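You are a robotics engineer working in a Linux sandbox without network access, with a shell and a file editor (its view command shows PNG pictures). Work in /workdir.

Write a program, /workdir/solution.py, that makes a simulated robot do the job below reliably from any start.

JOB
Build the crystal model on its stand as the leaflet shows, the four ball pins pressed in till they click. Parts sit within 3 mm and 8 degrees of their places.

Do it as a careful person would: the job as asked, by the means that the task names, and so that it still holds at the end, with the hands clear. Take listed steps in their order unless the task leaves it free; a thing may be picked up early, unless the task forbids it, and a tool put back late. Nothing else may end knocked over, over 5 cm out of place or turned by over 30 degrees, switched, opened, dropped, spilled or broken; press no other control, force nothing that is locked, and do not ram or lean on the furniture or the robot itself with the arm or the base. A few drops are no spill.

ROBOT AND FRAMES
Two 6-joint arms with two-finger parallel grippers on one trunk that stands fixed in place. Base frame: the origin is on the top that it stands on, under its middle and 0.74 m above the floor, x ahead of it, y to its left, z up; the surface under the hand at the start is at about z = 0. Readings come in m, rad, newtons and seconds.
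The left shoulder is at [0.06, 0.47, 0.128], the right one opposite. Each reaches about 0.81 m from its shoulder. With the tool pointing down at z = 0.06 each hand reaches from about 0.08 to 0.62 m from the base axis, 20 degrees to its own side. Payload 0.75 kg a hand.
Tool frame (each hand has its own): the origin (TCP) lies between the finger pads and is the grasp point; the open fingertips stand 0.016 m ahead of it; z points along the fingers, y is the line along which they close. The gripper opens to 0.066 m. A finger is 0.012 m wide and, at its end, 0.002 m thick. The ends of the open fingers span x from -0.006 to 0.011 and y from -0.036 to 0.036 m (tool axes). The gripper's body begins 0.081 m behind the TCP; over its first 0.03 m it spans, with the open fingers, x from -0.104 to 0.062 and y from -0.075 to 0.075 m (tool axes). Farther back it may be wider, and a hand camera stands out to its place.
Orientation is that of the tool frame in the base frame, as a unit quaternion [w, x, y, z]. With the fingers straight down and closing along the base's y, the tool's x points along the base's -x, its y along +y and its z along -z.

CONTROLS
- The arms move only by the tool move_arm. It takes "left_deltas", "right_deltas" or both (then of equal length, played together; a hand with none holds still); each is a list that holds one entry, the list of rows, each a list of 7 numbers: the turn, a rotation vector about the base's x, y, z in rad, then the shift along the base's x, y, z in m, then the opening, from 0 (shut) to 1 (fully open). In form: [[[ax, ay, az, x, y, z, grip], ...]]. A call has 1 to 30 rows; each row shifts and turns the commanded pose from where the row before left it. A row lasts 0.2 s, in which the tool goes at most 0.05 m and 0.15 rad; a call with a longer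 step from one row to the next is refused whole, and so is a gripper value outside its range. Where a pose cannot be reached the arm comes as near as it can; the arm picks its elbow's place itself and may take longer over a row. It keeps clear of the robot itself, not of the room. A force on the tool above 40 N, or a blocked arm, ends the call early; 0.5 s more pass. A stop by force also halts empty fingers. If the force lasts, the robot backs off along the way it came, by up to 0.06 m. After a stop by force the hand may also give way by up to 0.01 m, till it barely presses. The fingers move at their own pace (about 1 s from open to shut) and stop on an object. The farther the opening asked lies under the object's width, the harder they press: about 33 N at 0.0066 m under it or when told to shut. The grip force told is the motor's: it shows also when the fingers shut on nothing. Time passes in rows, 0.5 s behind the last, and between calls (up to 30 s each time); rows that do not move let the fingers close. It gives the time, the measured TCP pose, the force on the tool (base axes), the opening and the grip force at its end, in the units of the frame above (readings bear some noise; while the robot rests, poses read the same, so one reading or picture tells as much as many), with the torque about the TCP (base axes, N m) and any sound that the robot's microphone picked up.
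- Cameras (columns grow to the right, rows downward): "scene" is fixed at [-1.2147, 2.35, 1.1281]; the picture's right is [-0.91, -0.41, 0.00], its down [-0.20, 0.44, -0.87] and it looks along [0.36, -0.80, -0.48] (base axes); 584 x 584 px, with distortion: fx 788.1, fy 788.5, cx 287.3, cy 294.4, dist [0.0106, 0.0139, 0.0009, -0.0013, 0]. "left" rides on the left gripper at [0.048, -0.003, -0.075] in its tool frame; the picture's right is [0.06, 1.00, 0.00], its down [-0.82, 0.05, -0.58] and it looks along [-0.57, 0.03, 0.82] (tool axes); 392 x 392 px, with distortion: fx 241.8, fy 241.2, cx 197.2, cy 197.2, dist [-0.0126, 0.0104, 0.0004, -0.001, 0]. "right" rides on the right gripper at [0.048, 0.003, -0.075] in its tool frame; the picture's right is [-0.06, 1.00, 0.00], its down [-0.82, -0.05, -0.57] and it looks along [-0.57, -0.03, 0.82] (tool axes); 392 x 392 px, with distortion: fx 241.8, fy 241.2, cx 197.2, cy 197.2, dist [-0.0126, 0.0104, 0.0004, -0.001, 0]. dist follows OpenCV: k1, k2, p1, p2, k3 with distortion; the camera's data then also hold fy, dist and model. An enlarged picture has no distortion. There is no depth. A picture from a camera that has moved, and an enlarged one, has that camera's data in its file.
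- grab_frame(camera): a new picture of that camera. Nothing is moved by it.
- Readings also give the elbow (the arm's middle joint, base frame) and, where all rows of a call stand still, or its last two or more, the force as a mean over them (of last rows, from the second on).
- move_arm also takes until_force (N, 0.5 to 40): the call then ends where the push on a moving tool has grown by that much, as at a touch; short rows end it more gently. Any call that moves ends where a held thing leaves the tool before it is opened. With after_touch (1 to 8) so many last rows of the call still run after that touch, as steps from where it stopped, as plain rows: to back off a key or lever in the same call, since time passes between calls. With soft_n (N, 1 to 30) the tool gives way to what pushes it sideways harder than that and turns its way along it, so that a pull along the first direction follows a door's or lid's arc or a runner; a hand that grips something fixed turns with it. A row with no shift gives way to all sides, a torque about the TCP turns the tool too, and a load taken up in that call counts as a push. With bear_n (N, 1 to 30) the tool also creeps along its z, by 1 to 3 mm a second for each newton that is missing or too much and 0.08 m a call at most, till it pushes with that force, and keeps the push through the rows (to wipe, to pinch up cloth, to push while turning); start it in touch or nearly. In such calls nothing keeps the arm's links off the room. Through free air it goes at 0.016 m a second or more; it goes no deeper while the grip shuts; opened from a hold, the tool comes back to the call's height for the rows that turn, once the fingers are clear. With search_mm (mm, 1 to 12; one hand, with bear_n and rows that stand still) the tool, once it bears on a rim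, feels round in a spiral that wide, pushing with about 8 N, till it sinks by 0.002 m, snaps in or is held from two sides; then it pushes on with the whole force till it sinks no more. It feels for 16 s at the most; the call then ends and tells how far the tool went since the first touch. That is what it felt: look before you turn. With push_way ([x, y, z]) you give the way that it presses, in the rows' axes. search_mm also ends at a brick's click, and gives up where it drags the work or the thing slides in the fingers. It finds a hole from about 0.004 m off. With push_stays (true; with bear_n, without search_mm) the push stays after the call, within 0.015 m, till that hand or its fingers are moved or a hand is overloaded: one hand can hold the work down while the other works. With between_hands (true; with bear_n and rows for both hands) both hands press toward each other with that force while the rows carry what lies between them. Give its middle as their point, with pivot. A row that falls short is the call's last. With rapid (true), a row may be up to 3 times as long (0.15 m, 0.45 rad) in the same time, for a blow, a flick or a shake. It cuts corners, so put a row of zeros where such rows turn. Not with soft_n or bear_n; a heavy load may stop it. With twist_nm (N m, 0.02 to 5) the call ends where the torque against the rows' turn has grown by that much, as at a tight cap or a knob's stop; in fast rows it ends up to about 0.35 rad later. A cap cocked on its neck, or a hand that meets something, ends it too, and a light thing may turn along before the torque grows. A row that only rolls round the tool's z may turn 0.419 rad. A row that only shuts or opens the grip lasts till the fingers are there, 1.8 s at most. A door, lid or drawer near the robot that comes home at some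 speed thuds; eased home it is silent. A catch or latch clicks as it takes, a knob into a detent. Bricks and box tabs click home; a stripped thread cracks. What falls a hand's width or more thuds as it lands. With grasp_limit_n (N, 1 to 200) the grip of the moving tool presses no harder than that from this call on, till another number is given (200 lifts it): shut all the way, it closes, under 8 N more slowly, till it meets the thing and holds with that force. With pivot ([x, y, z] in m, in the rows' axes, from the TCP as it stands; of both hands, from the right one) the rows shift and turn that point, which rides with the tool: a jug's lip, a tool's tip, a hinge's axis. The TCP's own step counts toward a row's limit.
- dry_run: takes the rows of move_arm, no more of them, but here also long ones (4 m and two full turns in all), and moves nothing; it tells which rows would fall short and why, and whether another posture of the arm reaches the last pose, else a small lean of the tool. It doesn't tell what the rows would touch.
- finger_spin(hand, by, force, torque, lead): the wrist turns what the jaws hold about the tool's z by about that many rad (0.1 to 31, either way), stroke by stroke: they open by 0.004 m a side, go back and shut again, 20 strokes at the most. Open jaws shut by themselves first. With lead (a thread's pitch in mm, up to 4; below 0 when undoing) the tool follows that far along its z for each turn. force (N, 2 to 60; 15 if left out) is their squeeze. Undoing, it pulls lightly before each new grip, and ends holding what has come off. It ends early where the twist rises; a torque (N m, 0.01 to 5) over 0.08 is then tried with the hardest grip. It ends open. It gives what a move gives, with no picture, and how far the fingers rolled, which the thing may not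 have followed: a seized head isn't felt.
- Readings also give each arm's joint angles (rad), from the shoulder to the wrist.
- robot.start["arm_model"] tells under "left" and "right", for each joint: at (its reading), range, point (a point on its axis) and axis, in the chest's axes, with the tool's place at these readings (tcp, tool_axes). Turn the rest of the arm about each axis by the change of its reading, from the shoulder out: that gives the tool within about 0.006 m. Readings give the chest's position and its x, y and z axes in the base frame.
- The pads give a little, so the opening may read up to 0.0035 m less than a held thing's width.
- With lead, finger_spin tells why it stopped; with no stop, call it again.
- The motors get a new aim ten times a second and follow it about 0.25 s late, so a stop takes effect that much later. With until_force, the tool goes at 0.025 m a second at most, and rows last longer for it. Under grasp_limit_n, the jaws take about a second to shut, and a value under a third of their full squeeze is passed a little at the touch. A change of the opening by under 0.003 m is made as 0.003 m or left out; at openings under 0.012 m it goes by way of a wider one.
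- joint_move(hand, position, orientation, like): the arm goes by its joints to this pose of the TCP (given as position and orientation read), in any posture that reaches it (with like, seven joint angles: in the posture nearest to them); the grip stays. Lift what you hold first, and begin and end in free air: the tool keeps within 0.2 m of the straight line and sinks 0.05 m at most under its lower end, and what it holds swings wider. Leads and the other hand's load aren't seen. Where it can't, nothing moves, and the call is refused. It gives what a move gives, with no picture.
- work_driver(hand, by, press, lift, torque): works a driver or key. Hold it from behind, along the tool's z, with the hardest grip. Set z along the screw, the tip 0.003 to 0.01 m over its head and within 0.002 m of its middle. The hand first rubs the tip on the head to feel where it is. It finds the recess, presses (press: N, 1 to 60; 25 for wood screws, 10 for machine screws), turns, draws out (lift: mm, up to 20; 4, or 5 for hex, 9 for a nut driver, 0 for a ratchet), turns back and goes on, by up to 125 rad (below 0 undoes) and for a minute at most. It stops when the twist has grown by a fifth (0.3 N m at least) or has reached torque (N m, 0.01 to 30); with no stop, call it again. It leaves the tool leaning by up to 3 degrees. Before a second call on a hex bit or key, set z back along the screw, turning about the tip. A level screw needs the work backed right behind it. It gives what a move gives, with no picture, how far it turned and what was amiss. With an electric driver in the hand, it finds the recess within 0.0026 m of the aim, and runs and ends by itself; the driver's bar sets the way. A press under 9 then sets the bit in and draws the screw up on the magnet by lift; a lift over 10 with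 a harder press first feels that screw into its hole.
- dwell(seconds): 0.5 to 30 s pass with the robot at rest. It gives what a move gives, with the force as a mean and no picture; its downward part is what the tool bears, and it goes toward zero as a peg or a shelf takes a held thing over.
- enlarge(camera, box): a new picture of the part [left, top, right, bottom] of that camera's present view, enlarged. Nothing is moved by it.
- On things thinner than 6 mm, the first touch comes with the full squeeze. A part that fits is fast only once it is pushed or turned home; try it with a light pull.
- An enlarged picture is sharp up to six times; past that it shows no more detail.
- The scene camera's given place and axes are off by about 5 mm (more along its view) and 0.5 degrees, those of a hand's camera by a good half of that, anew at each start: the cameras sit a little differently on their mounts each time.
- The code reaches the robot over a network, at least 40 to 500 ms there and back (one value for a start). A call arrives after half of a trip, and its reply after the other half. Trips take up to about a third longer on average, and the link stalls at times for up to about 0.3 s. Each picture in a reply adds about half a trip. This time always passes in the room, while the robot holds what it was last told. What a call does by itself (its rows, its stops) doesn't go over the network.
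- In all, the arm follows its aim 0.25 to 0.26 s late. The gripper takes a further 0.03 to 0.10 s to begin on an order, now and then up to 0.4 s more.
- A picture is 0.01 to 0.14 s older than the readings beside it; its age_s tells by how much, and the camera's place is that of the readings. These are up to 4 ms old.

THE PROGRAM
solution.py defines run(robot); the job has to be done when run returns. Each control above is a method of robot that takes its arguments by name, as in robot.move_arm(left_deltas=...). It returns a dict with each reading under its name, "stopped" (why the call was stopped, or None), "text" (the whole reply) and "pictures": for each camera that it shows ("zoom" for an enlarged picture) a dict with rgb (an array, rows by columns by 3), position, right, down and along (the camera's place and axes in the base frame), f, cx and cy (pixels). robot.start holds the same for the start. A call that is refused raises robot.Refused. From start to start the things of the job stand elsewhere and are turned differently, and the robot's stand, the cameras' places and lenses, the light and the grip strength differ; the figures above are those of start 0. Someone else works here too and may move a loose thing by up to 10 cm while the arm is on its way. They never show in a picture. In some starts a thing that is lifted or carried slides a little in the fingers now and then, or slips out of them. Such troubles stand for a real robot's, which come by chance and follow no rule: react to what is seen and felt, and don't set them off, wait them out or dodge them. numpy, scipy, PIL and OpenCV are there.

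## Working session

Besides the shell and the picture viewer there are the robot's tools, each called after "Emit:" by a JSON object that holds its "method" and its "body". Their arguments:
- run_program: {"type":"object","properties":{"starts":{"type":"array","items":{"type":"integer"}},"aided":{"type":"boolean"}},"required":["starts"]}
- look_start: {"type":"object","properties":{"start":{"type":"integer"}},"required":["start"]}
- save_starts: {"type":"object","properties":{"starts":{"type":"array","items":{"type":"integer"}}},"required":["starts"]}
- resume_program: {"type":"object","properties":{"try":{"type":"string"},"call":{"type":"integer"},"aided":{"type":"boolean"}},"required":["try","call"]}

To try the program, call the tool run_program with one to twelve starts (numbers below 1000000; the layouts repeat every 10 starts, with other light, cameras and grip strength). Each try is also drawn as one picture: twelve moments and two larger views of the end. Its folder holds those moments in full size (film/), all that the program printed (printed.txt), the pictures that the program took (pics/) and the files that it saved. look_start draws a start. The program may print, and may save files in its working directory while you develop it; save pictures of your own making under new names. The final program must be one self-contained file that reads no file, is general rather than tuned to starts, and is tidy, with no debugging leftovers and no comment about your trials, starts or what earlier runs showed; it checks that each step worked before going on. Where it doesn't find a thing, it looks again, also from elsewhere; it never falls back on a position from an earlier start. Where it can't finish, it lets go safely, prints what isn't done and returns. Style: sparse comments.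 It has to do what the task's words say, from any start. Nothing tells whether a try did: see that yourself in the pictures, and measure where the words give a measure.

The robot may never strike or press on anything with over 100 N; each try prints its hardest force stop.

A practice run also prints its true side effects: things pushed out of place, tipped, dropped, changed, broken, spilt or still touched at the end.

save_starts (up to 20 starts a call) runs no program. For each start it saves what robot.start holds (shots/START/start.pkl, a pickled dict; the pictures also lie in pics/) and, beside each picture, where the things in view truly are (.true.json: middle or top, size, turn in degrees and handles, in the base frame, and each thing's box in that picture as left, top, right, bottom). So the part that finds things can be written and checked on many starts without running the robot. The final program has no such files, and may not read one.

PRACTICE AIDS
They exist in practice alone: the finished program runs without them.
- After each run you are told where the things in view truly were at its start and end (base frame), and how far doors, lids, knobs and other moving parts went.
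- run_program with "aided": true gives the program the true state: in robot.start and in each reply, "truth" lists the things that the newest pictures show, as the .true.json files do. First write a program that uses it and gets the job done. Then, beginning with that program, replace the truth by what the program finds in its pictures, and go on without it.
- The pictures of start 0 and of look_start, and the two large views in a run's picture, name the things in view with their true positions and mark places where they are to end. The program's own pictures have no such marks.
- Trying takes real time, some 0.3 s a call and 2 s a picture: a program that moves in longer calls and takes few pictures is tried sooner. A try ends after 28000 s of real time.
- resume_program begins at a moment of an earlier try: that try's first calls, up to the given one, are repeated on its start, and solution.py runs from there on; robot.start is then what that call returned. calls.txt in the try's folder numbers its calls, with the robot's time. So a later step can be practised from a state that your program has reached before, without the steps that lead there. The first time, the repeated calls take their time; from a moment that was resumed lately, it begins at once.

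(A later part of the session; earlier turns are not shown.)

```bash
cd /workdir && wc -l src/*.py && cat src/a_base.py src/b_arm.py
```

```text
  113 src/a_base.py
  217 src/b_arm.py
  176 src/c_view.py
  132 src/c_wfit.py
  125 src/c_xkit.py
   89 src/d_cal.py
  199 src/e_find.py
  192 src/f_bench.py
  235 src/g_plan.py
  526 src/h_build.py
 2004 total
"""Builds the perovskite cell on its stand, in the leaflet's order.

Both hand cameras first survey the table; those pictures also calibrate the arms. Each part is then measured
where it lies, gripped so that the same hold suits the stand, measured again in the hand, fitted and checked.
Lengths are in m, poses are 4 x 4 matrices in the base frame, and a part's own z is its bore or shaft.
"""
from collections import namedtuple
from itertools import chain, product

import cv2
import numpy as np
from scipy import ndimage
from scipy.spatial.transform import Rotation

UP = np.array([0.0, 0.0, 1.0])
NOTHING = np.zeros((0, 4))


# ---------------------------------------------------------------- geometry

def norm(v):
    return np.linalg.norm(v, axis=-1)


def unit(v):
    v = np.asarray(v, float)
    return v / np.maximum(norm(v), 1e-12)[..., None]


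def angle(a, b):
    return np.arccos(np.clip(np.sum(unit(a) * unit(b), -1), -1, 1))


def rot(v):
    v = np.array(v, float)
    return Rotation.from_rotvec(v.reshape(-1, 3)).as_matrix().reshape(v.shape[:-1] + (3, 3))


def rotvec(R):
    return Rotation.from_matrix(R).as_rotvec()


def about(axis, a):
    a = np.asarray(a, float)
    i, j = (axis + 1) % 3, (axis + 2) % 3
    R = np.zeros(a.shape + (3, 3))
    R[..., axis, axis] = 1
    R[..., i, i] = R[..., j, j] = np.cos(a)
    R[..., j, i] = np.sin(a)
    R[..., i, j] = -R[..., j, i]
    return R


def swing(a, b):
    """The smallest rotation that takes direction a to direction b."""
    return rot(unit(np.cross(a, b) + [1e-10, 0, 0]) * angle(a, b)[..., None])


def pose(p=(0, 0, 0), R=np.eye(3)):
    p = np.asarray(p, float)
    T = np.zeros(np.broadcast_shapes(p.shape[:-1], R.shape[:-2]) + (4, 4))
    T[..., :3, :3], T[..., :3, 3], T[..., 3, 3] = R, p, 1
    return T


def pointing(p, axis):
    return pose(p, swing(UP, axis))


def inv(T):
    R = np.swapaxes(T[..., :3, :3], -1, -2)
    return pose(-(R @ T[..., :3, 3:])[..., 0], R)


def apply(T, X):
    X = np.asarray(X, float)
    shift = T[..., :3, 3] if X.ndim == 1 or T.ndim == 2 else T[..., None, :3, 3]
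    return X @ np.swapaxes(T[..., :3, :3], -1, -2) + shift


def shifted(T, d):
    return pose(T[..., :3, 3] + d, T[..., :3, :3])


def nudged(T, x):
    return pose(T[:3, 3] + x[3:], rot(x[:3]) @ T[:3, :3])


def offset(T, ref):
    return np.r_[rotvec(T[:3, :3] @ ref[:3, :3].T), T[:3, 3] - ref[:3, 3]]


def flat(x, y, yaw, z=0.0):
    return pose(np.stack(np.broadcast_arrays(x, y, z), -1), about(2, yaw))


def planar(T):
    return np.r_[T[:2, 3], np.arctan2(T[1, 0], T[0, 0])]


def heading(a):
    return about(2, a)[..., 0]


def circle(n):
    return heading((np.arange(n) + 0.5) * 2 * np.pi / n)


def globe(n, share=1.0):
    """Evenly spread directions, or the share of them that is nearest to straight up."""
    k = np.arange(n * share) + 0.5
    z = 1 - 2 * k / n
    return heading(k * 2.399963) * np.sqrt(1 - z * z)[:, None] + z[:, None] * UP


# ---------------------------------------------------------------- arms

UPPER_ARM, FOREARM, HAND = np.array([0.05955, 0.0, 0.3]), 0.3, 0.19974
WRIST_TO_TOOL = np.array([[0.0, 0, 1], [0, 1, 0], [-1, 0, 0]])
Q_LOW = np.array([-2.0, -1.3, 0.5, -2.6, 0.3, -2.98])
Q_HIGH = np.array([2.0, 1.17, 2.92, 2.6, 2.1, 2.98])
SAG = np.array([0, 0.0028, 0.0017, 0.011, 0.011, 0.0])           # rad per N m of gravity
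GIVE = np.array([0, 0.004, 0.0027, 0.015, 0.015, 0.0])           # rad per N m of a push
FRICTION = np.array([0.003, 0.016, 0.007, 0.003, 0.003, 0.003])  # rad by which a joint trails its command
FULL_GAP = 0.066
# Spread of the calibration: joint offsets, joint flex, base turn and shift, camera turn and shift.
CAL_SPREAD = np.r_[0.03, 0.03, 0.03, 0.08, 0.08, 0.08, 1e-4, 0.003, 0.005, 0.01, 0.01, 0.01,
                   0.02, 0.02, 0.002, 0.015, 0.015, 0.01, [0.006] * 3, [0.004] * 3]


class Halt(Exception):
    """A step cannot go on as planned."""
    place = None


class Missing(Halt):
    """A part is no longer at the place where it was."""

    def __init__(self, place):
        super().__init__("a part has gone from its place")
        self.place = place


def camera_pose(picture):
    return pose(picture["position"], rot(rotvec(np.array([picture[axis] for axis in ("right", "down", "along")]).T)))


class Arm:
    def __init__(self, robot, side):
        model = robot.start["arm_model"][side]
        self.robot, self.side = robot, side
        self.shoulder = np.add(robot.start["chest position"], model["point"][1])
        self.sign = np.sign(model["axis"][0][2])
        self.cal, self.origin, self.friction = np.zeros(len(CAL_SPREAD)), np.eye(4), FRICTION
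        self.grip, self.cast = 1.0, (0.0, 0.0)
        self.held = self.hold = None
        self.clicked = False
        self.read(robot.start)
        self.mount = inv(self.reading) @ camera_pose(robot.start["pictures"][side])
        self.sync()

    def read(self, reply):
        w, x, y, z = reply[self.side + "_orientation"]
        self.reading = pose(reply[self.side + "_position"], Rotation.from_quat([x, y, z, w]).as_matrix())
        self.q = np.delete(reply[self.side + "_joint angles"], 2)
        self.gap = reply[self.side + "_finger_gap"]
        self.force = np.array(reply[self.side + "_force"])

    def sync(self):
        self.command, self.in_step = self.q - SAG * self.gravity(self.q), False

    def chain(self, q):
        """The nominal tool pose, and a point on each joint's axis with that axis."""
        q, s = np.asarray(q, float), self.sign
        waist = about(2, s * q[..., 0])
        elbow = self.shoulder + waist @ about(1, q[..., 1]) @ UPPER_ARM
        fore = waist @ about(1, q[..., 1] + q[..., 2] - np.pi / 2) @ about(0, s * q[..., 3])
        wrist = elbow + FOREARM * fore[..., 0]
        hand = fore @ about(1, q[..., 4]) @ about(0, s * q[..., 5])
        shoulder = np.broadcast_to(self.shoulder, elbow.shape)
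        points = np.stack([shoulder, shoulder, elbow, wrist, wrist, wrist], -2)
        axes = np.stack([s * waist[..., 2], waist[..., 1], waist[..., 1], s * fore[..., 0], fore[..., 1],
                         s * hand[..., 0]], -2)
        return pose(wrist + HAND * hand[..., 0], hand @ WRIST_TO_TOOL), points, axes

    def gravity(self, q):
        T, points, axes = self.chain(q)
        shoulder, elbow, wrist = points[..., 1, :], points[..., 2, :], points[..., 3, :]
        torque = np.zeros(np.shape(q))
        for joints, mass, centre in ((2, 0.79, 0.3 * shoulder + 0.7 * elbow), (3, 0.8, 0.45 * elbow + 0.55 * wrist),
                                     (6, 0.75, apply(T, [-0.02, 0, -0.1]))):
            moment = np.cross(centre[..., None, :] - points, -9.81 * mass * UP)
            torque[..., :joints] += np.sum(moment * axes, -1)[..., :joints]
        return torque

    def base(self):
        return self.origin @ pose(self.shoulder + self.cal[15:18], rot(self.cal[12:15])) @ pose(-self.shoulder)

    def bend(self, q):
        return self.cal[:6] + self.cal[6:12] * self.gravity(q)

    def tool_at(self, q):
        return self.base() @ self.chain(q + self.bend(q))[0]

    def tool(self):
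        return self.tool_at(self.q) @ inv(self.chain(self.q)[0]) @ self.reading

    def camera_at(self, q, reading):
        return self.tool_at(q) @ pose(self.cal[21:24], rot(self.cal[18:21])) @ inv(self.chain(q)[0]) @ reading

    def camera_twists(self, q):
        """How each calibration value turns and shifts the camera, about the base's origin."""
        T, points, axes = self.chain(q + self.bend(q))

        def turns(axes, points):
            return np.c_[axes, np.cross(points, axes)]

        joints, still = turns(axes, points), np.zeros((3, 3))
        return np.r_[joints, joints * self.gravity(q)[:, None], turns(np.eye(3), self.shoulder),
                     np.c_[still, np.eye(3)], turns(T[:3, :3].T, T[:3, 3]), np.c_[still, T[:3, :3].T]].T

    def joints_for(self, T):
        """Joint readings at which the tool truly has the pose T, and whether they are usable."""
        T, s = inv(self.base()) @ T, self.sign
        w = T[..., :3, 3] - HAND * T[..., :3, 2] - self.shoulder
        upper, crook, d = norm(UPPER_ARM), np.arctan2(UPPER_ARM[0], UPPER_ARM[2]), norm(w)
        yaw = np.arctan2(w[..., 1], w[..., 0])
        lift = angle(w, UP) - np.arccos(np.clip((upper ** 2 + d * d - FOREARM ** 2) / (2 * upper * d), -1, 1)) - crook
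        elbow = np.arccos(np.clip((d * d - upper ** 2 - FOREARM ** 2) / (2 * upper * FOREARM), -1, 1)) + crook
        fore = about(2, yaw) @ about(1, lift + elbow - np.pi / 2)
        M = np.swapaxes(fore, -1, -2) @ T[..., :3, :3] @ WRIST_TO_TOOL.T
        true = np.stack([s * yaw, lift, elbow, s * np.arctan2(M[..., 1, 0], -M[..., 2, 0]),
                         np.arccos(np.clip(M[..., 0, 0], -1, 1)), s * np.arctan2(M[..., 0, 1], M[..., 0, 2])], -1)
        q = true - self.bend(true - self.cal[:6])
        return q, np.all((q > Q_LOW) & (q < Q_HIGH), -1)

    def rows(self, moves):
        return {self.side + "_deltas": [[[*map(float, move), float(self.grip)] for move in moves]]}

    def send(self, moves):
        for i in range(0, len(moves), 30):
            try:
                reply = self.robot.move_arm(**self.rows(moves[i:i + 30]))
                self.read(reply)
                self.clicked |= "snap" in reply["text"] or "click" in reply["text"]
                trouble = reply["stopped"] or "out of reach" in reply["text"] and "out of reach"
            except self.robot.Refused as refusal:
                trouble = f"refused, {refusal}"
            if trouble:
                self.sync()
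                raise Halt(f"the {self.side} arm's move ended early: {trouble}")

    def can_follow(self, path):
        qs = between([self.command, *(path - SAG * self.gravity(np.array(path)))], 30 // len(path))
        try:
            return "fall short" not in self.robot.dry_run(**self.rows(deltas(self.chain(qs)[0])))["text"]
        except self.robot.Refused:
            return False

    def follow(self, path, step=0.035, free=True):
        """Moves through joint readings, with commands that lead them by the sag and the friction."""
        fine = between([self.q, *path], 24)
        run = np.r_[0, np.cumsum(self.row_shares(fine, step))]
        marks = np.linspace(0, run[-1], int(np.ceil(run[-1])) + 1)
        if run[-1] > 0.5:
            marks = np.unique(np.r_[marks, 0.35 * marks[1], run[-1] - marks[1] * np.array([0.45, 0.15, 0.04])])
        aims = np.stack([np.interp(marks, run, joint) for joint in fine.T], -1)
        ways = np.clip(np.diff(aims, axis=0) / np.diff(marks)[:, None] * run[-1] / 0.002, -1, 1)
        self.steer(aims[1:] - SAG * self.gravity(aims[1:]) + ways * self.friction)
        miss = self.q - path[-1]
        if np.abs(miss).max() > 0.08:
            self.sync()
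            raise Halt(f"the {self.side} arm fell short")
        if free:
            self.friction = np.clip(self.friction - 0.12 * ways[-1] * miss * self.in_step, FRICTION / 2, 2 * FRICTION)
            self.command = self.command + (0.5 if self.in_step else 1) * miss
            self.in_step = True

    def row_shares(self, qs, step):
        moves = deltas(self.chain(qs)[0])
        return np.maximum.reduce([norm(moves[:, 3:]) / step, norm(moves[:, :3]) / min(0.14, 4 * step),
                                  np.abs(np.diff(qs, axis=0)).max(1) / (5 * step)]) + 1e-9

    def steer(self, commands):
        commands = np.r_[[self.command], commands]
        counts = np.ceil(self.row_shares(commands, 0.047) * 0.97).astype(int)
        rows = [np.linspace(a, b, n, endpoint=False) for a, b, n in zip(commands, commands[1:], counts)]
        self.command = commands[-1]
        self.send(np.r_[deltas(self.chain(np.concatenate(rows + [commands[-1:]]))[0]), np.zeros((1, 6))])

    def straight(self, start, end, n=4):
        return self.joints_for(np.array([nudged(start, k * offset(end, start) / n) for k in range(1, n + 1)]))[0]

    def glide(self, T, step=0.012, free=True):
        self.follow(self.straight(self.tool(), T), step, free)

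    def settle(self, T, point=(0, 0, 0), within=0.0007):
        """Corrects the pose until a point of the tool is over its aim."""
        for _ in range(6):
            miss = apply(self.tool(), point) - apply(T, point)
            if norm(miss * [1, 1, 0.4]).max() < within:
                break
            self.glide(T)
            within *= 1.12

    def has_lost(self):
        return self.held and self.gap < 0.62 * self.held.width

    def set_gap(self, gap):
        self.grip = np.clip(gap / FULL_GAP, 0, 1)
        self.send(np.zeros((2, 6)))

    def push_down(self, point):
        """Winds up the soft joints, step by step, for a straight push at a point of the tool till something clicks."""
        T, joints, axes = self.chain(self.q + self.bend(self.q))
        start, levers = self.command, np.sum(np.cross(apply(T, point) - joints, -UP) * axes, 1)
        for force in range(4, 48, 4):
            if self.clicked or norm(self.force) > 37:
                break
            self.steer([start + force * levers * GIVE])
            note("push", force, self.force, (self.chain(self.q + self.bend(self.q))[0] - T)[:3, 3] * 1000)  #D
        self.steer([start])


def between(knots, n):
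    return np.concatenate([np.linspace(a, b, n, endpoint=False) for a, b in zip(knots, knots[1:])] + [knots[-1:]])


def deltas(T):
    return np.c_[rotvec(T[1:, :3, :3] @ np.swapaxes(T[:-1, :3, :3], 1, 2)), np.diff(T[:, :3, 3], axis=0)]
```

```bash
cd /workdir && cat src/h_build.py
```

```text
# ---------------------------------------------------------------- the job

# Bearing, reach and height of the hand, then extra wrist pitch, side swing and roll.
SURVEY = [(-0.45, 0.3, 0.26, 0, 0, 1.4), (-0.1, 0.36, 0.26, 0, 0.2, 1.5), (0.25, 0.3, 0.24, 0.2, -0.1, 1.6),
          (0.55, 0.38, 0.28, -0.15, 0.1, 1.4), (0.85, 0.3, 0.25, 0, 0, 1.7), (1.2, 0.3, 0.26, 0.1, -0.2, 1.4),
          (1.2, 0.24, 0.24, 0.25, 0, 0.4), (0.6, 0.22, 0.26, 0.3, 0, -0.3), (1.2, 0.32, 0.27, 0, 0, -1.4),
          (0.9, 0.4, 0.25, -0.1, 0.2, -1.6), (0.55, 0.3, 0.24, 0, -0.2, -1.4), (0.2, 0.38, 0.27, 0.1, 0, -1.7),
          (-0.2, 0.3, 0.24, -0.2, 0.1, -1.5)]
PARKED = (0, 0.3, 0.28, 0, 0, 0)
RAISED = np.array([0, -0.12, 0, 0, 0, 0])
# Wrist joints for the close looks at the stand.
STAND_WRISTS = [(0.6, 1.3, -2.2), (-0.5, 1.0, -2.6), (0, 1.7, -0.4), (0.6, 1.1, 2.6), (-0.6, 1.3, 2.2)]


def posture(arm, bearing, reach, z, pitch, side, roll):
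    R = about(2, arm.sign * bearing)
    T = pose(arm.shoulder * [1, 1, 0] + R @ [reach, 0, z], R @ np.diag([-1.0, 1, -1]))
    return arm.joints_for(T)[0] + [0, 0, 0, side, pitch, roll]


class Builder:
    def __init__(self, robot):
        self.robot, self.bench = robot, Bench()
        self.arms = [Arm(robot, "left"), Arm(robot, "right")]
        self.active = self.lost = None
        self.attempts, self.searched = 0, False

    # ------------------------------------------------------------ moving and looking

    def use(self, arm):
        if self.active not in (arm, None):
            self.active.follow(route(self.bench, self.active, posture(self.active, *PARKED)))
        self.active = arm

    def travel(self, arm, q):
        self.use(arm)
        arm.follow(route(self.bench, arm, q))

    def arm_for(self, X):
        return min(self.arms, key=lambda arm: norm(X - arm.shoulder) - 0.2 * (arm is self.active))

    def picture(self, arm, spheres=None):
        """A picture of the whole view, or enlarged around some spheres."""
        camera = self.robot.start["pictures"][arm.side]
        size = side = len(camera["rgb"])
        corner = np.zeros(2)
        if spheres is not None:
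            X = (spheres[:, None, :3] + spheres[:, None, 3:] * globe(40)).reshape(-1, 3)
            X = apply(inv(arm.camera_at(arm.q, arm.reading @ arm.mount)), X)
            uv = (X[:, :2] / X[:, 2:].clip(0.01) * camera["f"] + [camera["cx"], camera["cy"]]).clip(0, size)
            side = np.clip(np.ptp(uv, axis=0).max(), size / 5, size)
            corner = ((uv.min(0) + uv.max(0) - side) / 2).clip(0, size - side)
        box = [int(v) for v in (*corner, *(corner.astype(int) + side))]
        return View(arm, self.robot.enlarge(camera=arm.side, box=box)["pictures"]["zoom"])

    def look_at(self, arm, X, radius, earlier=(), wanted=None):
        """Takes a picture of a place, from a wanted direction or else from a new one."""
        def penalty(ways):
            if wanted is not None:
                return 4 * angle(ways, wanted)
            alike = sum(8 * (0.62 - angle(ways, view.eye - X)).clip(0) for view in earlier)
            return alike + 6 * (angle(ways, UP) - 0.35 - 0.15 * len(earlier)).clip(0)

        if not arm.held:
            arm.grip = 1.0
        distances = np.array([0.23, 0.29, 0.37]) + 0.6 * max(radius - 0.07, 0)
        self.travel(arm, viewpoint(self.bench, arm, X, distances, penalty))
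        return self.picture(arm, np.array([[*X, radius]]))

    def sweep(self, arm):
        for entry in SURVEY:
            arm.follow([posture(arm, *entry)])
            yield self.picture(arm)

    # ------------------------------------------------------------ the survey

    def survey(self):
        for arm in self.arms:
            arm.follow([arm.joints_for(shifted(arm.tool(), [-0.03, -0.03 * arm.sign, 0.03]))[0], posture(arm, *PARKED)])
        calibrations = [self.calibrate(arm) for arm in self.arms]
        self.align(calibrations)
        for arm, calibration in zip(self.arms, calibrations):
            plate = Fit(plate_outline, pose(apply(arm.base(), arm.shoulder) * [1, 1, 0]), calibration.views,
                        [1e-4, 1e-4, 0.03, 0.01, 0.01, 1e-4], 0.015)
            self.bench.set_arm(arm.side, plate.T)
            self.bench.set_tray(arm.side, search_tray(calibration.views))
        self.bench.set_leaflet(search_leaflet([view for c in calibrations for view in c.views]).T)
        for calibration in calibrations:
            self.take_stock(calibration.views)

    def calibrate(self, arm):
        calibration, views = Calibration(arm), list(self.sweep(arm))
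        arm.cast = colour_cast(views)
        for view in views:
            calibration.add(view)
        calibration.rematch()
        tray = search_tray(views)
        for view in views:
            fit = Fit(tray_outline, tray, [view], [0.005] * 3 + [0.003] * 3)
            if fit.support > 0.7:
                calibration.add_board(view, fit, tray)
        calibration.solve(5)
        stand, sightings = search_stand(views, np.array([0.32, 0.0]), 0.3), 0
        for wrist in 2 * STAND_WRISTS:
            fit = self.circle_stand(arm, stand, wrist)
            if fit:
                stand, sightings = flat(*planar(fit.T)), sightings + 1
                calibration.add(fit.view)
                calibration.add_board(fit.view, fit, stand)
                calibration.solve(4)
            if sightings == len(STAND_WRISTS):
                break
        calibration.rematch()
        arm.follow([arm.q + RAISED, posture(arm, *PARKED)])
        if sightings < 2:
            raise Halt("the stand was not found")
        return calibration

    def circle_stand(self, arm, stand, wrist):
        T = pose(stand[:3, 3] + 0.03 * UP - TURNS @ (LENS + 0.29 * about(1, -0.28) @ UP), TURNS)
        q, usable = arm.joints_for(T)
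        q = min(q[usable & (T[:, 2, 3] > CRUISE + 0.025)], key=lambda q: norm(q[3:] - wrist))
        arm.follow([arm.q + RAISED, q + RAISED, q])
        return self.sight_stand(arm, self.picture(arm, placed(stand, np.c_[RODS + DECK * UP, [0.055] * 5])), stand)

    def sight_stand(self, arm, view, guess):
        """Fits the stand in this picture, or else searches a wide one for it."""
        blockers = None if self.bench.stand is None else self.bench.blockers(arm=arm)
        fit = fit_stand(view, guess, blockers)
        if fit.support < 0.6:
            view = self.picture(arm)
            found = search_stand([view], guess[:2, 3], 0.24, planar(guess)[2])
            if self.bench.fitted:
                blockers = np.concatenate([placed(found @ part.T, part.kind.spheres()) for part in self.bench.fitted])
            fit = fit_stand(view, found, blockers)
        fit.view = view
        note("stand", fit.support, fit.points, fit.hits, offset(fit.T, guess) * 1000)  #D
        return fit if fit.support > 0.6 and fit.hits.get("brass", 0) > 10 else None

    def align(self, calibrations):
        """Shifts both arms' frames halfway toward each other, so that they agree on the stand."""
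        states = [calibration.last_board() for calibration in calibrations]
        for i, wrist in zip((0, 1, 0, 1), STAND_WRISTS):
            arm = self.arms[i]
            fit = self.circle_stand(arm, flat(*states[i]), wrist)
            arm.follow([arm.q + RAISED, posture(arm, *PARKED)])
            if fit and norm(offset(fit.T, flat(*states[i]))[2:5] * [0.1, 1, 1]) < 0.004:
                break
            states[i] = planar(fit.T) if fit else states[i]
        one, other = states
        other[2] -= np.round((other[2] - one[2]) / (np.pi / 2)) * np.pi / 2
        self.bench.stand = flat(*(one + other) / 2)
        note("align", (one - other) * 1000)  #D
        for calibration, state in zip(calibrations, (one, other)):
            calibration.arm.origin = self.bench.stand @ inv(flat(*state))
            for view in calibration.views:
                view.place()

    def take_stock(self, views, near=None):
        side = -views[0].arm.sign
        low, high = ((-0.05, side * 0.3 - 0.35), (0.62, side * 0.3 + 0.35)) if near is None else (near - 0.25, near + 0.25)
        self.bench.review_balls(views, 3 if near is None else 2)
        for kind in (SPINDLE, TUBE, FRAME):
            if self.bench.missing(kind) > 0:
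                self.bench.look_for(kind, views, low, high)
        note("stock", {k.name: self.bench.missing(k) for k in KINDS if self.bench.missing(k)})  #D

    def search_near(self, X):
        arm, X, views = self.arm_for(X), X * [1, 1, 0], []
        for _ in range(3):
            views.append(self.look_at(arm, X, 0.22, views))
        self.take_stock(views, X)

    def search_all(self):
        self.find_stand(self.arm_for(self.bench.stand[:3, 3]))
        for arm in self.arms:
            arm.grip = 1.0
            self.travel(arm, posture(arm, *SURVEY[0]))
            views = list(self.sweep(arm))
            self.bench.set_tray(arm.side, search_tray(views))
            self.take_stock(views)
        self.search_near(self.bench.stand[:3, 3])

    def find_stand(self, arm):
        views = []
        for _ in range(4):
            views.append(self.look_at(arm, self.bench.stand[:3, 3] + DECK * UP, 0.12, views))
            fit = self.sight_stand(arm, views[-1], self.bench.stand)
            if fit:
                return self.bench.move_stand(fit.T)
        raise Halt("the stand was not found")

    # ------------------------------------------------------------ picking up

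    def inspect(self, part, arm):
        """Measures a loose part from two sides, or from more until its axis shows."""
        views, wanted = [], None
        while len(views) < 6:
            spheres = placed(part.T, part.kind.spheres())[:, :3]
            middle = (spheres.mean(0) + part.place) / 2
            views.append(self.look_at(arm, middle, max(0.06, norm(spheres - middle).max() + 0.035), views, wanted))
            if len(views) < 2:
                continue
            self.bench.review_balls(views)
            blockers = self.bench.blockers(part.place)
            fit = fit_part(views, part.kind, part.T, 0.08, 0.001 if part.kind.layer in RADIUS else 0.003, blockers)
            note("inspect", part.kind.name, fit.T[:3, 3] * 1000, fit.T[:3, 2], fit.support, keep=("inspect", part.kind, fit.T, views))  #D
            found = credit(fit, views, part.kind) > 0.42
            if part not in self.bench.loose or not found and len(views) > 2:
                self.bench.loose = [other for other in self.bench.loose if other is not part]
                raise Missing(part.place)
            if not found:
                continue
            part.T = fit.T
            if part.kind.layer not in RADIUS:
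                return
            if part.kind.layer == "red":
                axis, score = shaft_of(views[-3:], part.place, blockers)
                note("shaft", axis, score)  #D
                if score > 0.3 - 0.018 * len(views):
                    part.kind, part.T = PIN, aimed(part.T, axis)
                    return
            bead = GREEN if part.kind is GREEN else RED
            axis, score = axis_of(views, bead, part.place, UP, np.pi / 2)
            sight = max((unit(view.eye - part.place) @ axis for view in views), key=abs)
            note("bore", axis, score, sight)  #D
            if score > 0.46 - 0.03 * len(views) and (abs(sight) > 0.6 or len(views) > 4):
                part.kind, part.T = bead, aimed(part.T, axis)
                return
            sides = circle(24)
            known = np.max([np.abs(sides @ unit(view.eye - part.place)) for view in views], 0)
            unseen = sides[np.argmin(known + 0.05 * sides @ unit(part.place - arm.shoulder))]
            wanted = axis * np.sign(sight) if score > 0.28 and abs(sight) < 0.6 else unseen + 0.5 * UP
        raise Halt(f"a {part.kind.name} could not be made out")

    def plan_for(self, part, goals):
        """A way straight to the stand, or else to a place on the table from which there is one."""
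        bench, kind = self.bench, part.kind
        options = {arm: grasps(bench, arm, part) for arm in self.arms}
        bench.loose.remove(part)
        try:
            plans = [self.reachable_plan(arm, kind, options[arm], goals) for arm in self.arms]
            direct = min(filter(None, plans), key=lambda plan: plan.cost, default=None)
            if direct and direct.cost < 7:
                return direct
            takers = sorted(self.arms, key=lambda arm: min(norm(goal.T[:3, 3] - arm.shoulder) for goal in goals))
            for taker, giver in ((taker, giver) for taker in takers for giver in takers if options[giver]):
                for rest in resting_goals(bench, kind, giver, taker):
                    first = self.reachable_plan(giver, kind, options[giver], [rest])
                    second = first and best_plan(bench, taker, kind, grasps(bench, taker, Part(kind, rest.T)), goals)
                    if second and (not direct or max(first.cost, second.cost) < direct.cost - 2):
                        return first
            if not direct:
                raise Halt(f"no way was found to take a {kind.name} to the stand")
            return direct
        finally:
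            bench.loose.append(part)

    def reachable_plan(self, arm, kind, options, goals):
        """The best plan whose grasp the robot itself allows; others are struck from the options."""
        while plan := best_plan(self.bench, arm, kind, options, goals):
            tool = plan.grasp.tool
            if not near_foot(arm, backed(tool, -0.03)):
                return plan
            self.use(arm)
            if abs(arm.gap - plan.grasp.gap) > 0.003:
                arm.set_gap(plan.grasp.gap)
            above, there, away = arm.joints_for(np.array([backed(tool, BACK_OFF), backed(tool, -0.002), lifted(arm, tool)]))[0]
            if arm.can_follow([above + 2 * RAISED, above, there, away]):
                return plan
            note("refused grasp", there)  #D
            options[:] = [grasp for grasp in options if norm(offset(grasp.tool, tool)[:3]) > 0.12]
        return None

    def pick(self, part, arm, grasp):
        kind, tool = part.kind, grasp.tool
        self.use(arm)
        arm.set_gap(grasp.gap)
        self.travel(arm, arm.joints_for(backed(tool, BACK_OFF))[0])
        view = self.picture(arm, placed(part.T, kind.spheres() + [0, 0, 0, 0.008]))
        fit = fit_part([view], kind, part.T, 0.01, 0.002, self.bench.blockers(part.place))
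        note("last look", fit.support, offset(fit.T, part.T) * 1000, keep=("last", kind, fit.T, [view]))  #D
        if fit.support < 0.5:
            part.doubted_by = arm
            raise Halt(f"the {kind.name} is no longer where it was")
        tool = shifted(tool, (fit.T[:3, 3] - part.place) * [1, 1, 0.5])
        arm.glide(backed(tool, 0.012))
        arm.glide(tool, 0.006)
        arm.settle(tool, within=0.0012)
        arm.held, arm.hold, self.attempts = kind, grasp.hold, 0
        arm.set_gap(0)
        note("gripped", arm.gap * 1000, offset(arm.tool(), tool) * 1000, arm.force)  #D
        if arm.has_lost() or arm.gap > kind.width + 0.0025:
            self.release(arm)
            arm.glide(backed(tool, BACK_OFF))
            raise Halt(f"the fingers missed the {kind.name}")
        self.bench.loose.remove(part)
        arm.glide(lifted(arm, tool))

    def measure_hold(self, arm, cones=(0.45, 1.2)):
        """Finds how the part sits in the fingers, and tells whether that showed clearly."""
        kind, T = arm.held, arm.tool() @ arm.hold
        if arm.has_lost():
            raise Halt(f"the {kind.name} has left the fingers")
        for cone in cones:
            view = self.picture(arm, placed(T, kind.spheres() + [0, 0, 0, 0.008 + 0.4 * cone * kind.foot]))
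            found, clear = fit_held(view, kind, T, arm.tool() @ pose([PAD_X, 0, 0.006]), cone)
            note("hold", clear, offset(inv(arm.tool()) @ found, inv(arm.tool()) @ T) * 1000, keep=("hold", kind, found, [view]))  #D
            arm.hold = inv(arm.tool()) @ found
            if clear:
                return True
        return False

    # ------------------------------------------------------------ setting down

    def hover(self, arm, plan):
        return arm.joints_for(shifted(plan.T, plan.goal.rise * UP) @ inv(arm.hold))[0]

    def plan_held(self, arm, goals):
        return best_plan(self.bench, arm, arm.held, [Grasp(0, None, None, arm.hold)], goals)

    def lower(self, arm, T, height, step=0.012, free=True):
        tool = shifted(T, height * UP) @ inv(arm.hold)
        arm.glide(tool, step, free)
        return tool

    def release(self, arm):
        gap, arm.held = arm.held.width + RELEASE_PLAY, None
        arm.set_gap(gap)

    def put_down(self, arm, goal=None):
        """Lays the held part on the table: at the goal if it can, or else wherever there is room."""
        bench, kind = self.bench, arm.held
        self.measure_hold(arm, (0.45,))
        goals = chain([goal] * bool(goal), resting_goals(bench, kind, arm, arm, arm.hold))
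        plan = next(filter(None, (self.plan_held(arm, [goal]) for goal in goals)), None)
        if not plan:
            raise Halt(f"there is no room to put the {kind.name} down")
        self.travel(arm, self.hover(arm, plan))
        self.measure_hold(arm, (0.45,))
        self.lower(arm, plan.T, 0.008)
        self.lower(arm, plan.T, -0.001, 0.006, False)
        note("put down", plan.T[:3, 3], offset(arm.tool() @ arm.hold, plan.T) * 1000, arm.force)  #D
        self.release(arm)
        bench.loose.append(Part(kind, plan.T, -0.8))
        arm.glide(shifted(arm.tool(), LIFT * UP))

    def goals(self, kind, seats):
        entry = (SOCKET_TOP if kind is PIN else ROD_TOP) + kind.foot - seats[0][2]
        fall = 0.0 if kind in (PIN, FRAME) else np.clip(entry - 0.025, 0, 0.07)
        return [Goal(self.bench.stand @ pose(seat), entry + HOVER, fall) for seat in seats]

    def mount(self, arm, seats):
        """Threads the held part on its rod, or sets it in its socket, and lets go."""
        bench, kind = self.bench, arm.held
        self.attempts += 1
        clear = self.measure_hold(arm)
        if kind is PIN or not clear:
            self.find_stand(arm)
            clear = self.measure_hold(arm) or clear or isinstance(kind, Bead)
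        plan = self.plan_held(arm, self.goals(kind, seats))
        if not plan or not clear or self.attempts > 5:
            return self.put_down(arm)
        self.travel(arm, self.hover(arm, plan))
        self.measure_hold(arm)
        if angle(arm.hold[:3, 2], plan.grasp.hold[:3, 2]) > 0.05 + 0.04 * self.attempts:
            raise Halt(f"the {kind.name} has turned in the fingers")
        seat, entry = inv(bench.stand) @ plan.T, plan.goal.rise - HOVER
        T = self.stand_below(arm) @ seat
        feet = CORNERS if kind is FRAME else CENTRE - kind.foot * UP
        self.line_up(arm, T, entry, feet)
        self.lower(arm, T, entry - 0.012, 0.006, False)
        self.measure_hold(arm, (0.45,))
        miss = apply(inv(T) @ arm.tool() @ arm.hold, feet) - feet
        note("entered", (miss - entry * UP) * 1000, arm.force)  #D
        if miss[:, 2].max() > entry - 0.0035 or norm(miss[:, :2]).max() > 0.004:
            arm.glide(shifted(arm.tool(), 0.025 * UP))
            raise Halt(f"the {kind.name} did not go on")
        self.lower(arm, T, plan.fall + (-0.002 if kind is PIN else 0.001), 0.012, False)
        note("down", plan.fall, offset(arm.tool() @ arm.hold, T) * 1000, arm.force)  #D
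        self.release(arm)
        part = Part(kind, bench.stand @ seat)
        bench.loose.append(part)
        arm.glide(shifted(T, max(plan.goal.rise, 0.03) * UP) @ inv(arm.hold), 0.02)
        self.finish(part, seat[:3, 3], [self.picture(arm, placed(T, kind.spheres() + [0, 0, 0, 0.015]))])

    def stand_below(self, arm):
        """The stand's pose as this hand sees it from where it hovers."""
        view, blockers = self.picture(arm), self.bench.blockers(arm=arm)
        fit = fit_stand(view, self.bench.stand, blockers, (0.002, 0.002, 0.01, 0.002, 0.002, 0.0007))
        note("hover stand", fit.support, fit.points, fit.hits, offset(fit.T, self.bench.stand) * 1000, keep=("stand", None, fit.T, [view]))  #D
        if fit.support > 0.5:
            self.bench.move_stand(fit.T)
            return fit.T
        if self.attempts < 2:
            self.find_stand(arm)
            raise Halt("the stand was not where it had been")
        return self.bench.stand

    def line_up(self, arm, T, entry, feet):
        """Brings the part's feet just above their places, anew if it slides in the fingers meanwhile."""
        for _ in range(3):
            before = apply(arm.hold, feet)
            arm.settle(self.lower(arm, T, entry + 0.005), before)
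            self.measure_hold(arm, (0.45,))
            if norm(apply(arm.hold, feet) - before).max() < 0.0015:
                break

    def finish(self, part, seat, views):
        """Presses a pin home, and checks that the part has come to rest in its seat."""
        bench, kind = self.bench, part.kind
        if kind is PIN and not any(arm.clicked for arm in self.arms):
            self.press(part)
            views = [self.picture(self.active, np.array([[*part.place, 0.03]]))]
        T = aimed(pose(apply(bench.stand, seat), part.T[:3, :3]), UP * np.sign(part.T[2, 2]))
        bench.loose.remove(part)
        for _ in range(4):
            if views:
                fit = fit_part(views[-2:], kind, T, 0.03, 0.002, bench.blockers())
                note("seated", fit.support, fit.points, offset(fit.T, T) * 1000, keep=("seated", kind, fit.T, views))  #D
                if fit.support > 0.55 and norm(offset(fit.T, T)[3:]) < 0.003:
                    self.arms[0].clicked = self.arms[1].clicked = False
                    return bench.fitted.append(Part(kind, inv(bench.stand) @ T))
            views = views + [self.look_at(self.arm_for(T[:3, 3]), T[:3, 3], 0.09, views)]
        raise Missing(T[:3, 3])

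    def press(self, part):
        arm, tool = pressing_pose(self.bench, sorted(self.arms, key=lambda arm: arm is not self.active), part)
        self.travel(arm, arm.joints_for(shifted(tool, 0.03 * UP))[0])
        views = [self.picture(arm, np.array([[*part.place, 0.035]]))]
        fit = fit_part(views, PIN, shifted(part.T, 0.004 * UP), 0, 0.003, self.bench.blockers(part.place))
        note("pin top", fit.support, offset(fit.T, part.T)[3:] * 1000, keep=("top", PIN, fit.T, views))  #D
        if fit.support < 0.5:
            self.bench.loose.remove(part)
            raise Missing(part.place)
        arm.set_gap(PRESS_GAP)
        over = shifted(tool, 0.5 * (fit.T[:3, 3] - part.place) * [1, 1, 0] + 0.013 * UP)
        arm.glide(over)
        arm.settle(over, PRESSED, 0.001)
        arm.glide(tool, 0.006, False)
        try:
            arm.push_down(PRESSED)
        finally:
            arm.glide(shifted(tool, 0.03 * UP))
        if not arm.clicked and part.setbacks < 2:
            raise Halt("the pin did not click")

    # ------------------------------------------------------------ the steps

    def open_seats(self, places, z):
        return [seat for seat in places + z * UP if all(norm(part.place - seat) > 0.005 for part in self.bench.fitted)]

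    def advance(self, kind, seats):
        """Does the next thing that brings a part of this kind to one of the seats."""
        bench, arm = self.bench, self.active
        if arm and arm.has_lost():
            self.release(arm)
            self.lost = arm.tool()[:3, 3]
        if arm and arm.held:
            return self.mount(arm, seats)
        if self.lost is not None:
            place, self.lost = self.lost, None
            return self.search_near(place)
        parts = [part for part in bench.loose if part.kind.layer == kind.layer]
        for part, seat in product(parts, seats):
            if part.kind is kind and norm((part.place - apply(bench.stand, seat)) * [1, 1, 0.5]) < 0.008:
                part.T, part.setbacks = pose(apply(bench.stand, seat), part.T[:3, :3]), part.setbacks + 1
                return self.finish(part, seat, [])
        part = min(parts, default=None,
                   key=lambda part: part.setbacks + 2.5 * (part.kind is not kind) + norm(part.place - bench.stand[:3, 3]))
        if not part or (part.kind is not kind or part.setbacks > 2) and bench.missing(kind) > 0 and not self.searched:
            self.searched = True
            return self.search_all()
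        part.setbacks += 1
        self.inspect(part, part.doubted_by or self.arm_for(part.place))
        if part.kind is not kind or bench.threaded(part):
            return
        goals = self.goals(kind, seats)
        plan = self.plan_for(part, goals)
        note("plan", plan.arm.side, plan.cost, plan.grasp.cost, "lean", np.degrees(angle(plan.grasp.tool[:3, 2], -UP)), plan.grasp.hold[:3, 2], plan.grasp.hold[:3, 3] * 1000, plan.grasp.gap, plan.T[:3, 3], plan.fall)  #D
        self.searched = self.arms[0].clicked = self.arms[1].clicked = False
        self.pick(part, plan.arm, plan.grasp)
        if not any(plan.goal is goal for goal in goals):
            self.put_down(plan.arm, plan.goal)

    def build(self):
        self.survey()
        for kind, places, z in STEPS:
            trouble = f"no {kind.name} was found"
            for _ in range(8 * len(places) + 12):
                seats = self.open_seats(places, z)
                if not seats:
                    break
                note("====", kind.name, len(seats))  #D
                try:
                    self.advance(kind, seats)
                except Halt as halt:
                    note("HALT", halt)  #D
                    trouble, self.lost = halt, halt.place
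            if self.open_seats(places, z):
                raise Halt(trouble)

    def withdraw(self):
        """Lays down whatever is still held, and takes the hands away."""
        for _ in range(3):
            try:
                if self.active and self.active.has_lost():
                    self.release(self.active)
                if self.active and self.active.held:
                    self.put_down(self.active)
                return self.use(None)
            except Halt as halt:
                print(f"While withdrawing: {halt}.")


def run(robot):
    builder = Builder(robot)
    try:
        builder.build()
    except Halt as halt:
        left = [f"{len(seats)} x {kind.name}" for kind, *where in STEPS if (seats := builder.open_seats(*where))]
        print(f"Stopped, because {halt}. Not fitted: {', '.join(left)}.")
    finally:
        builder.withdraw()
```

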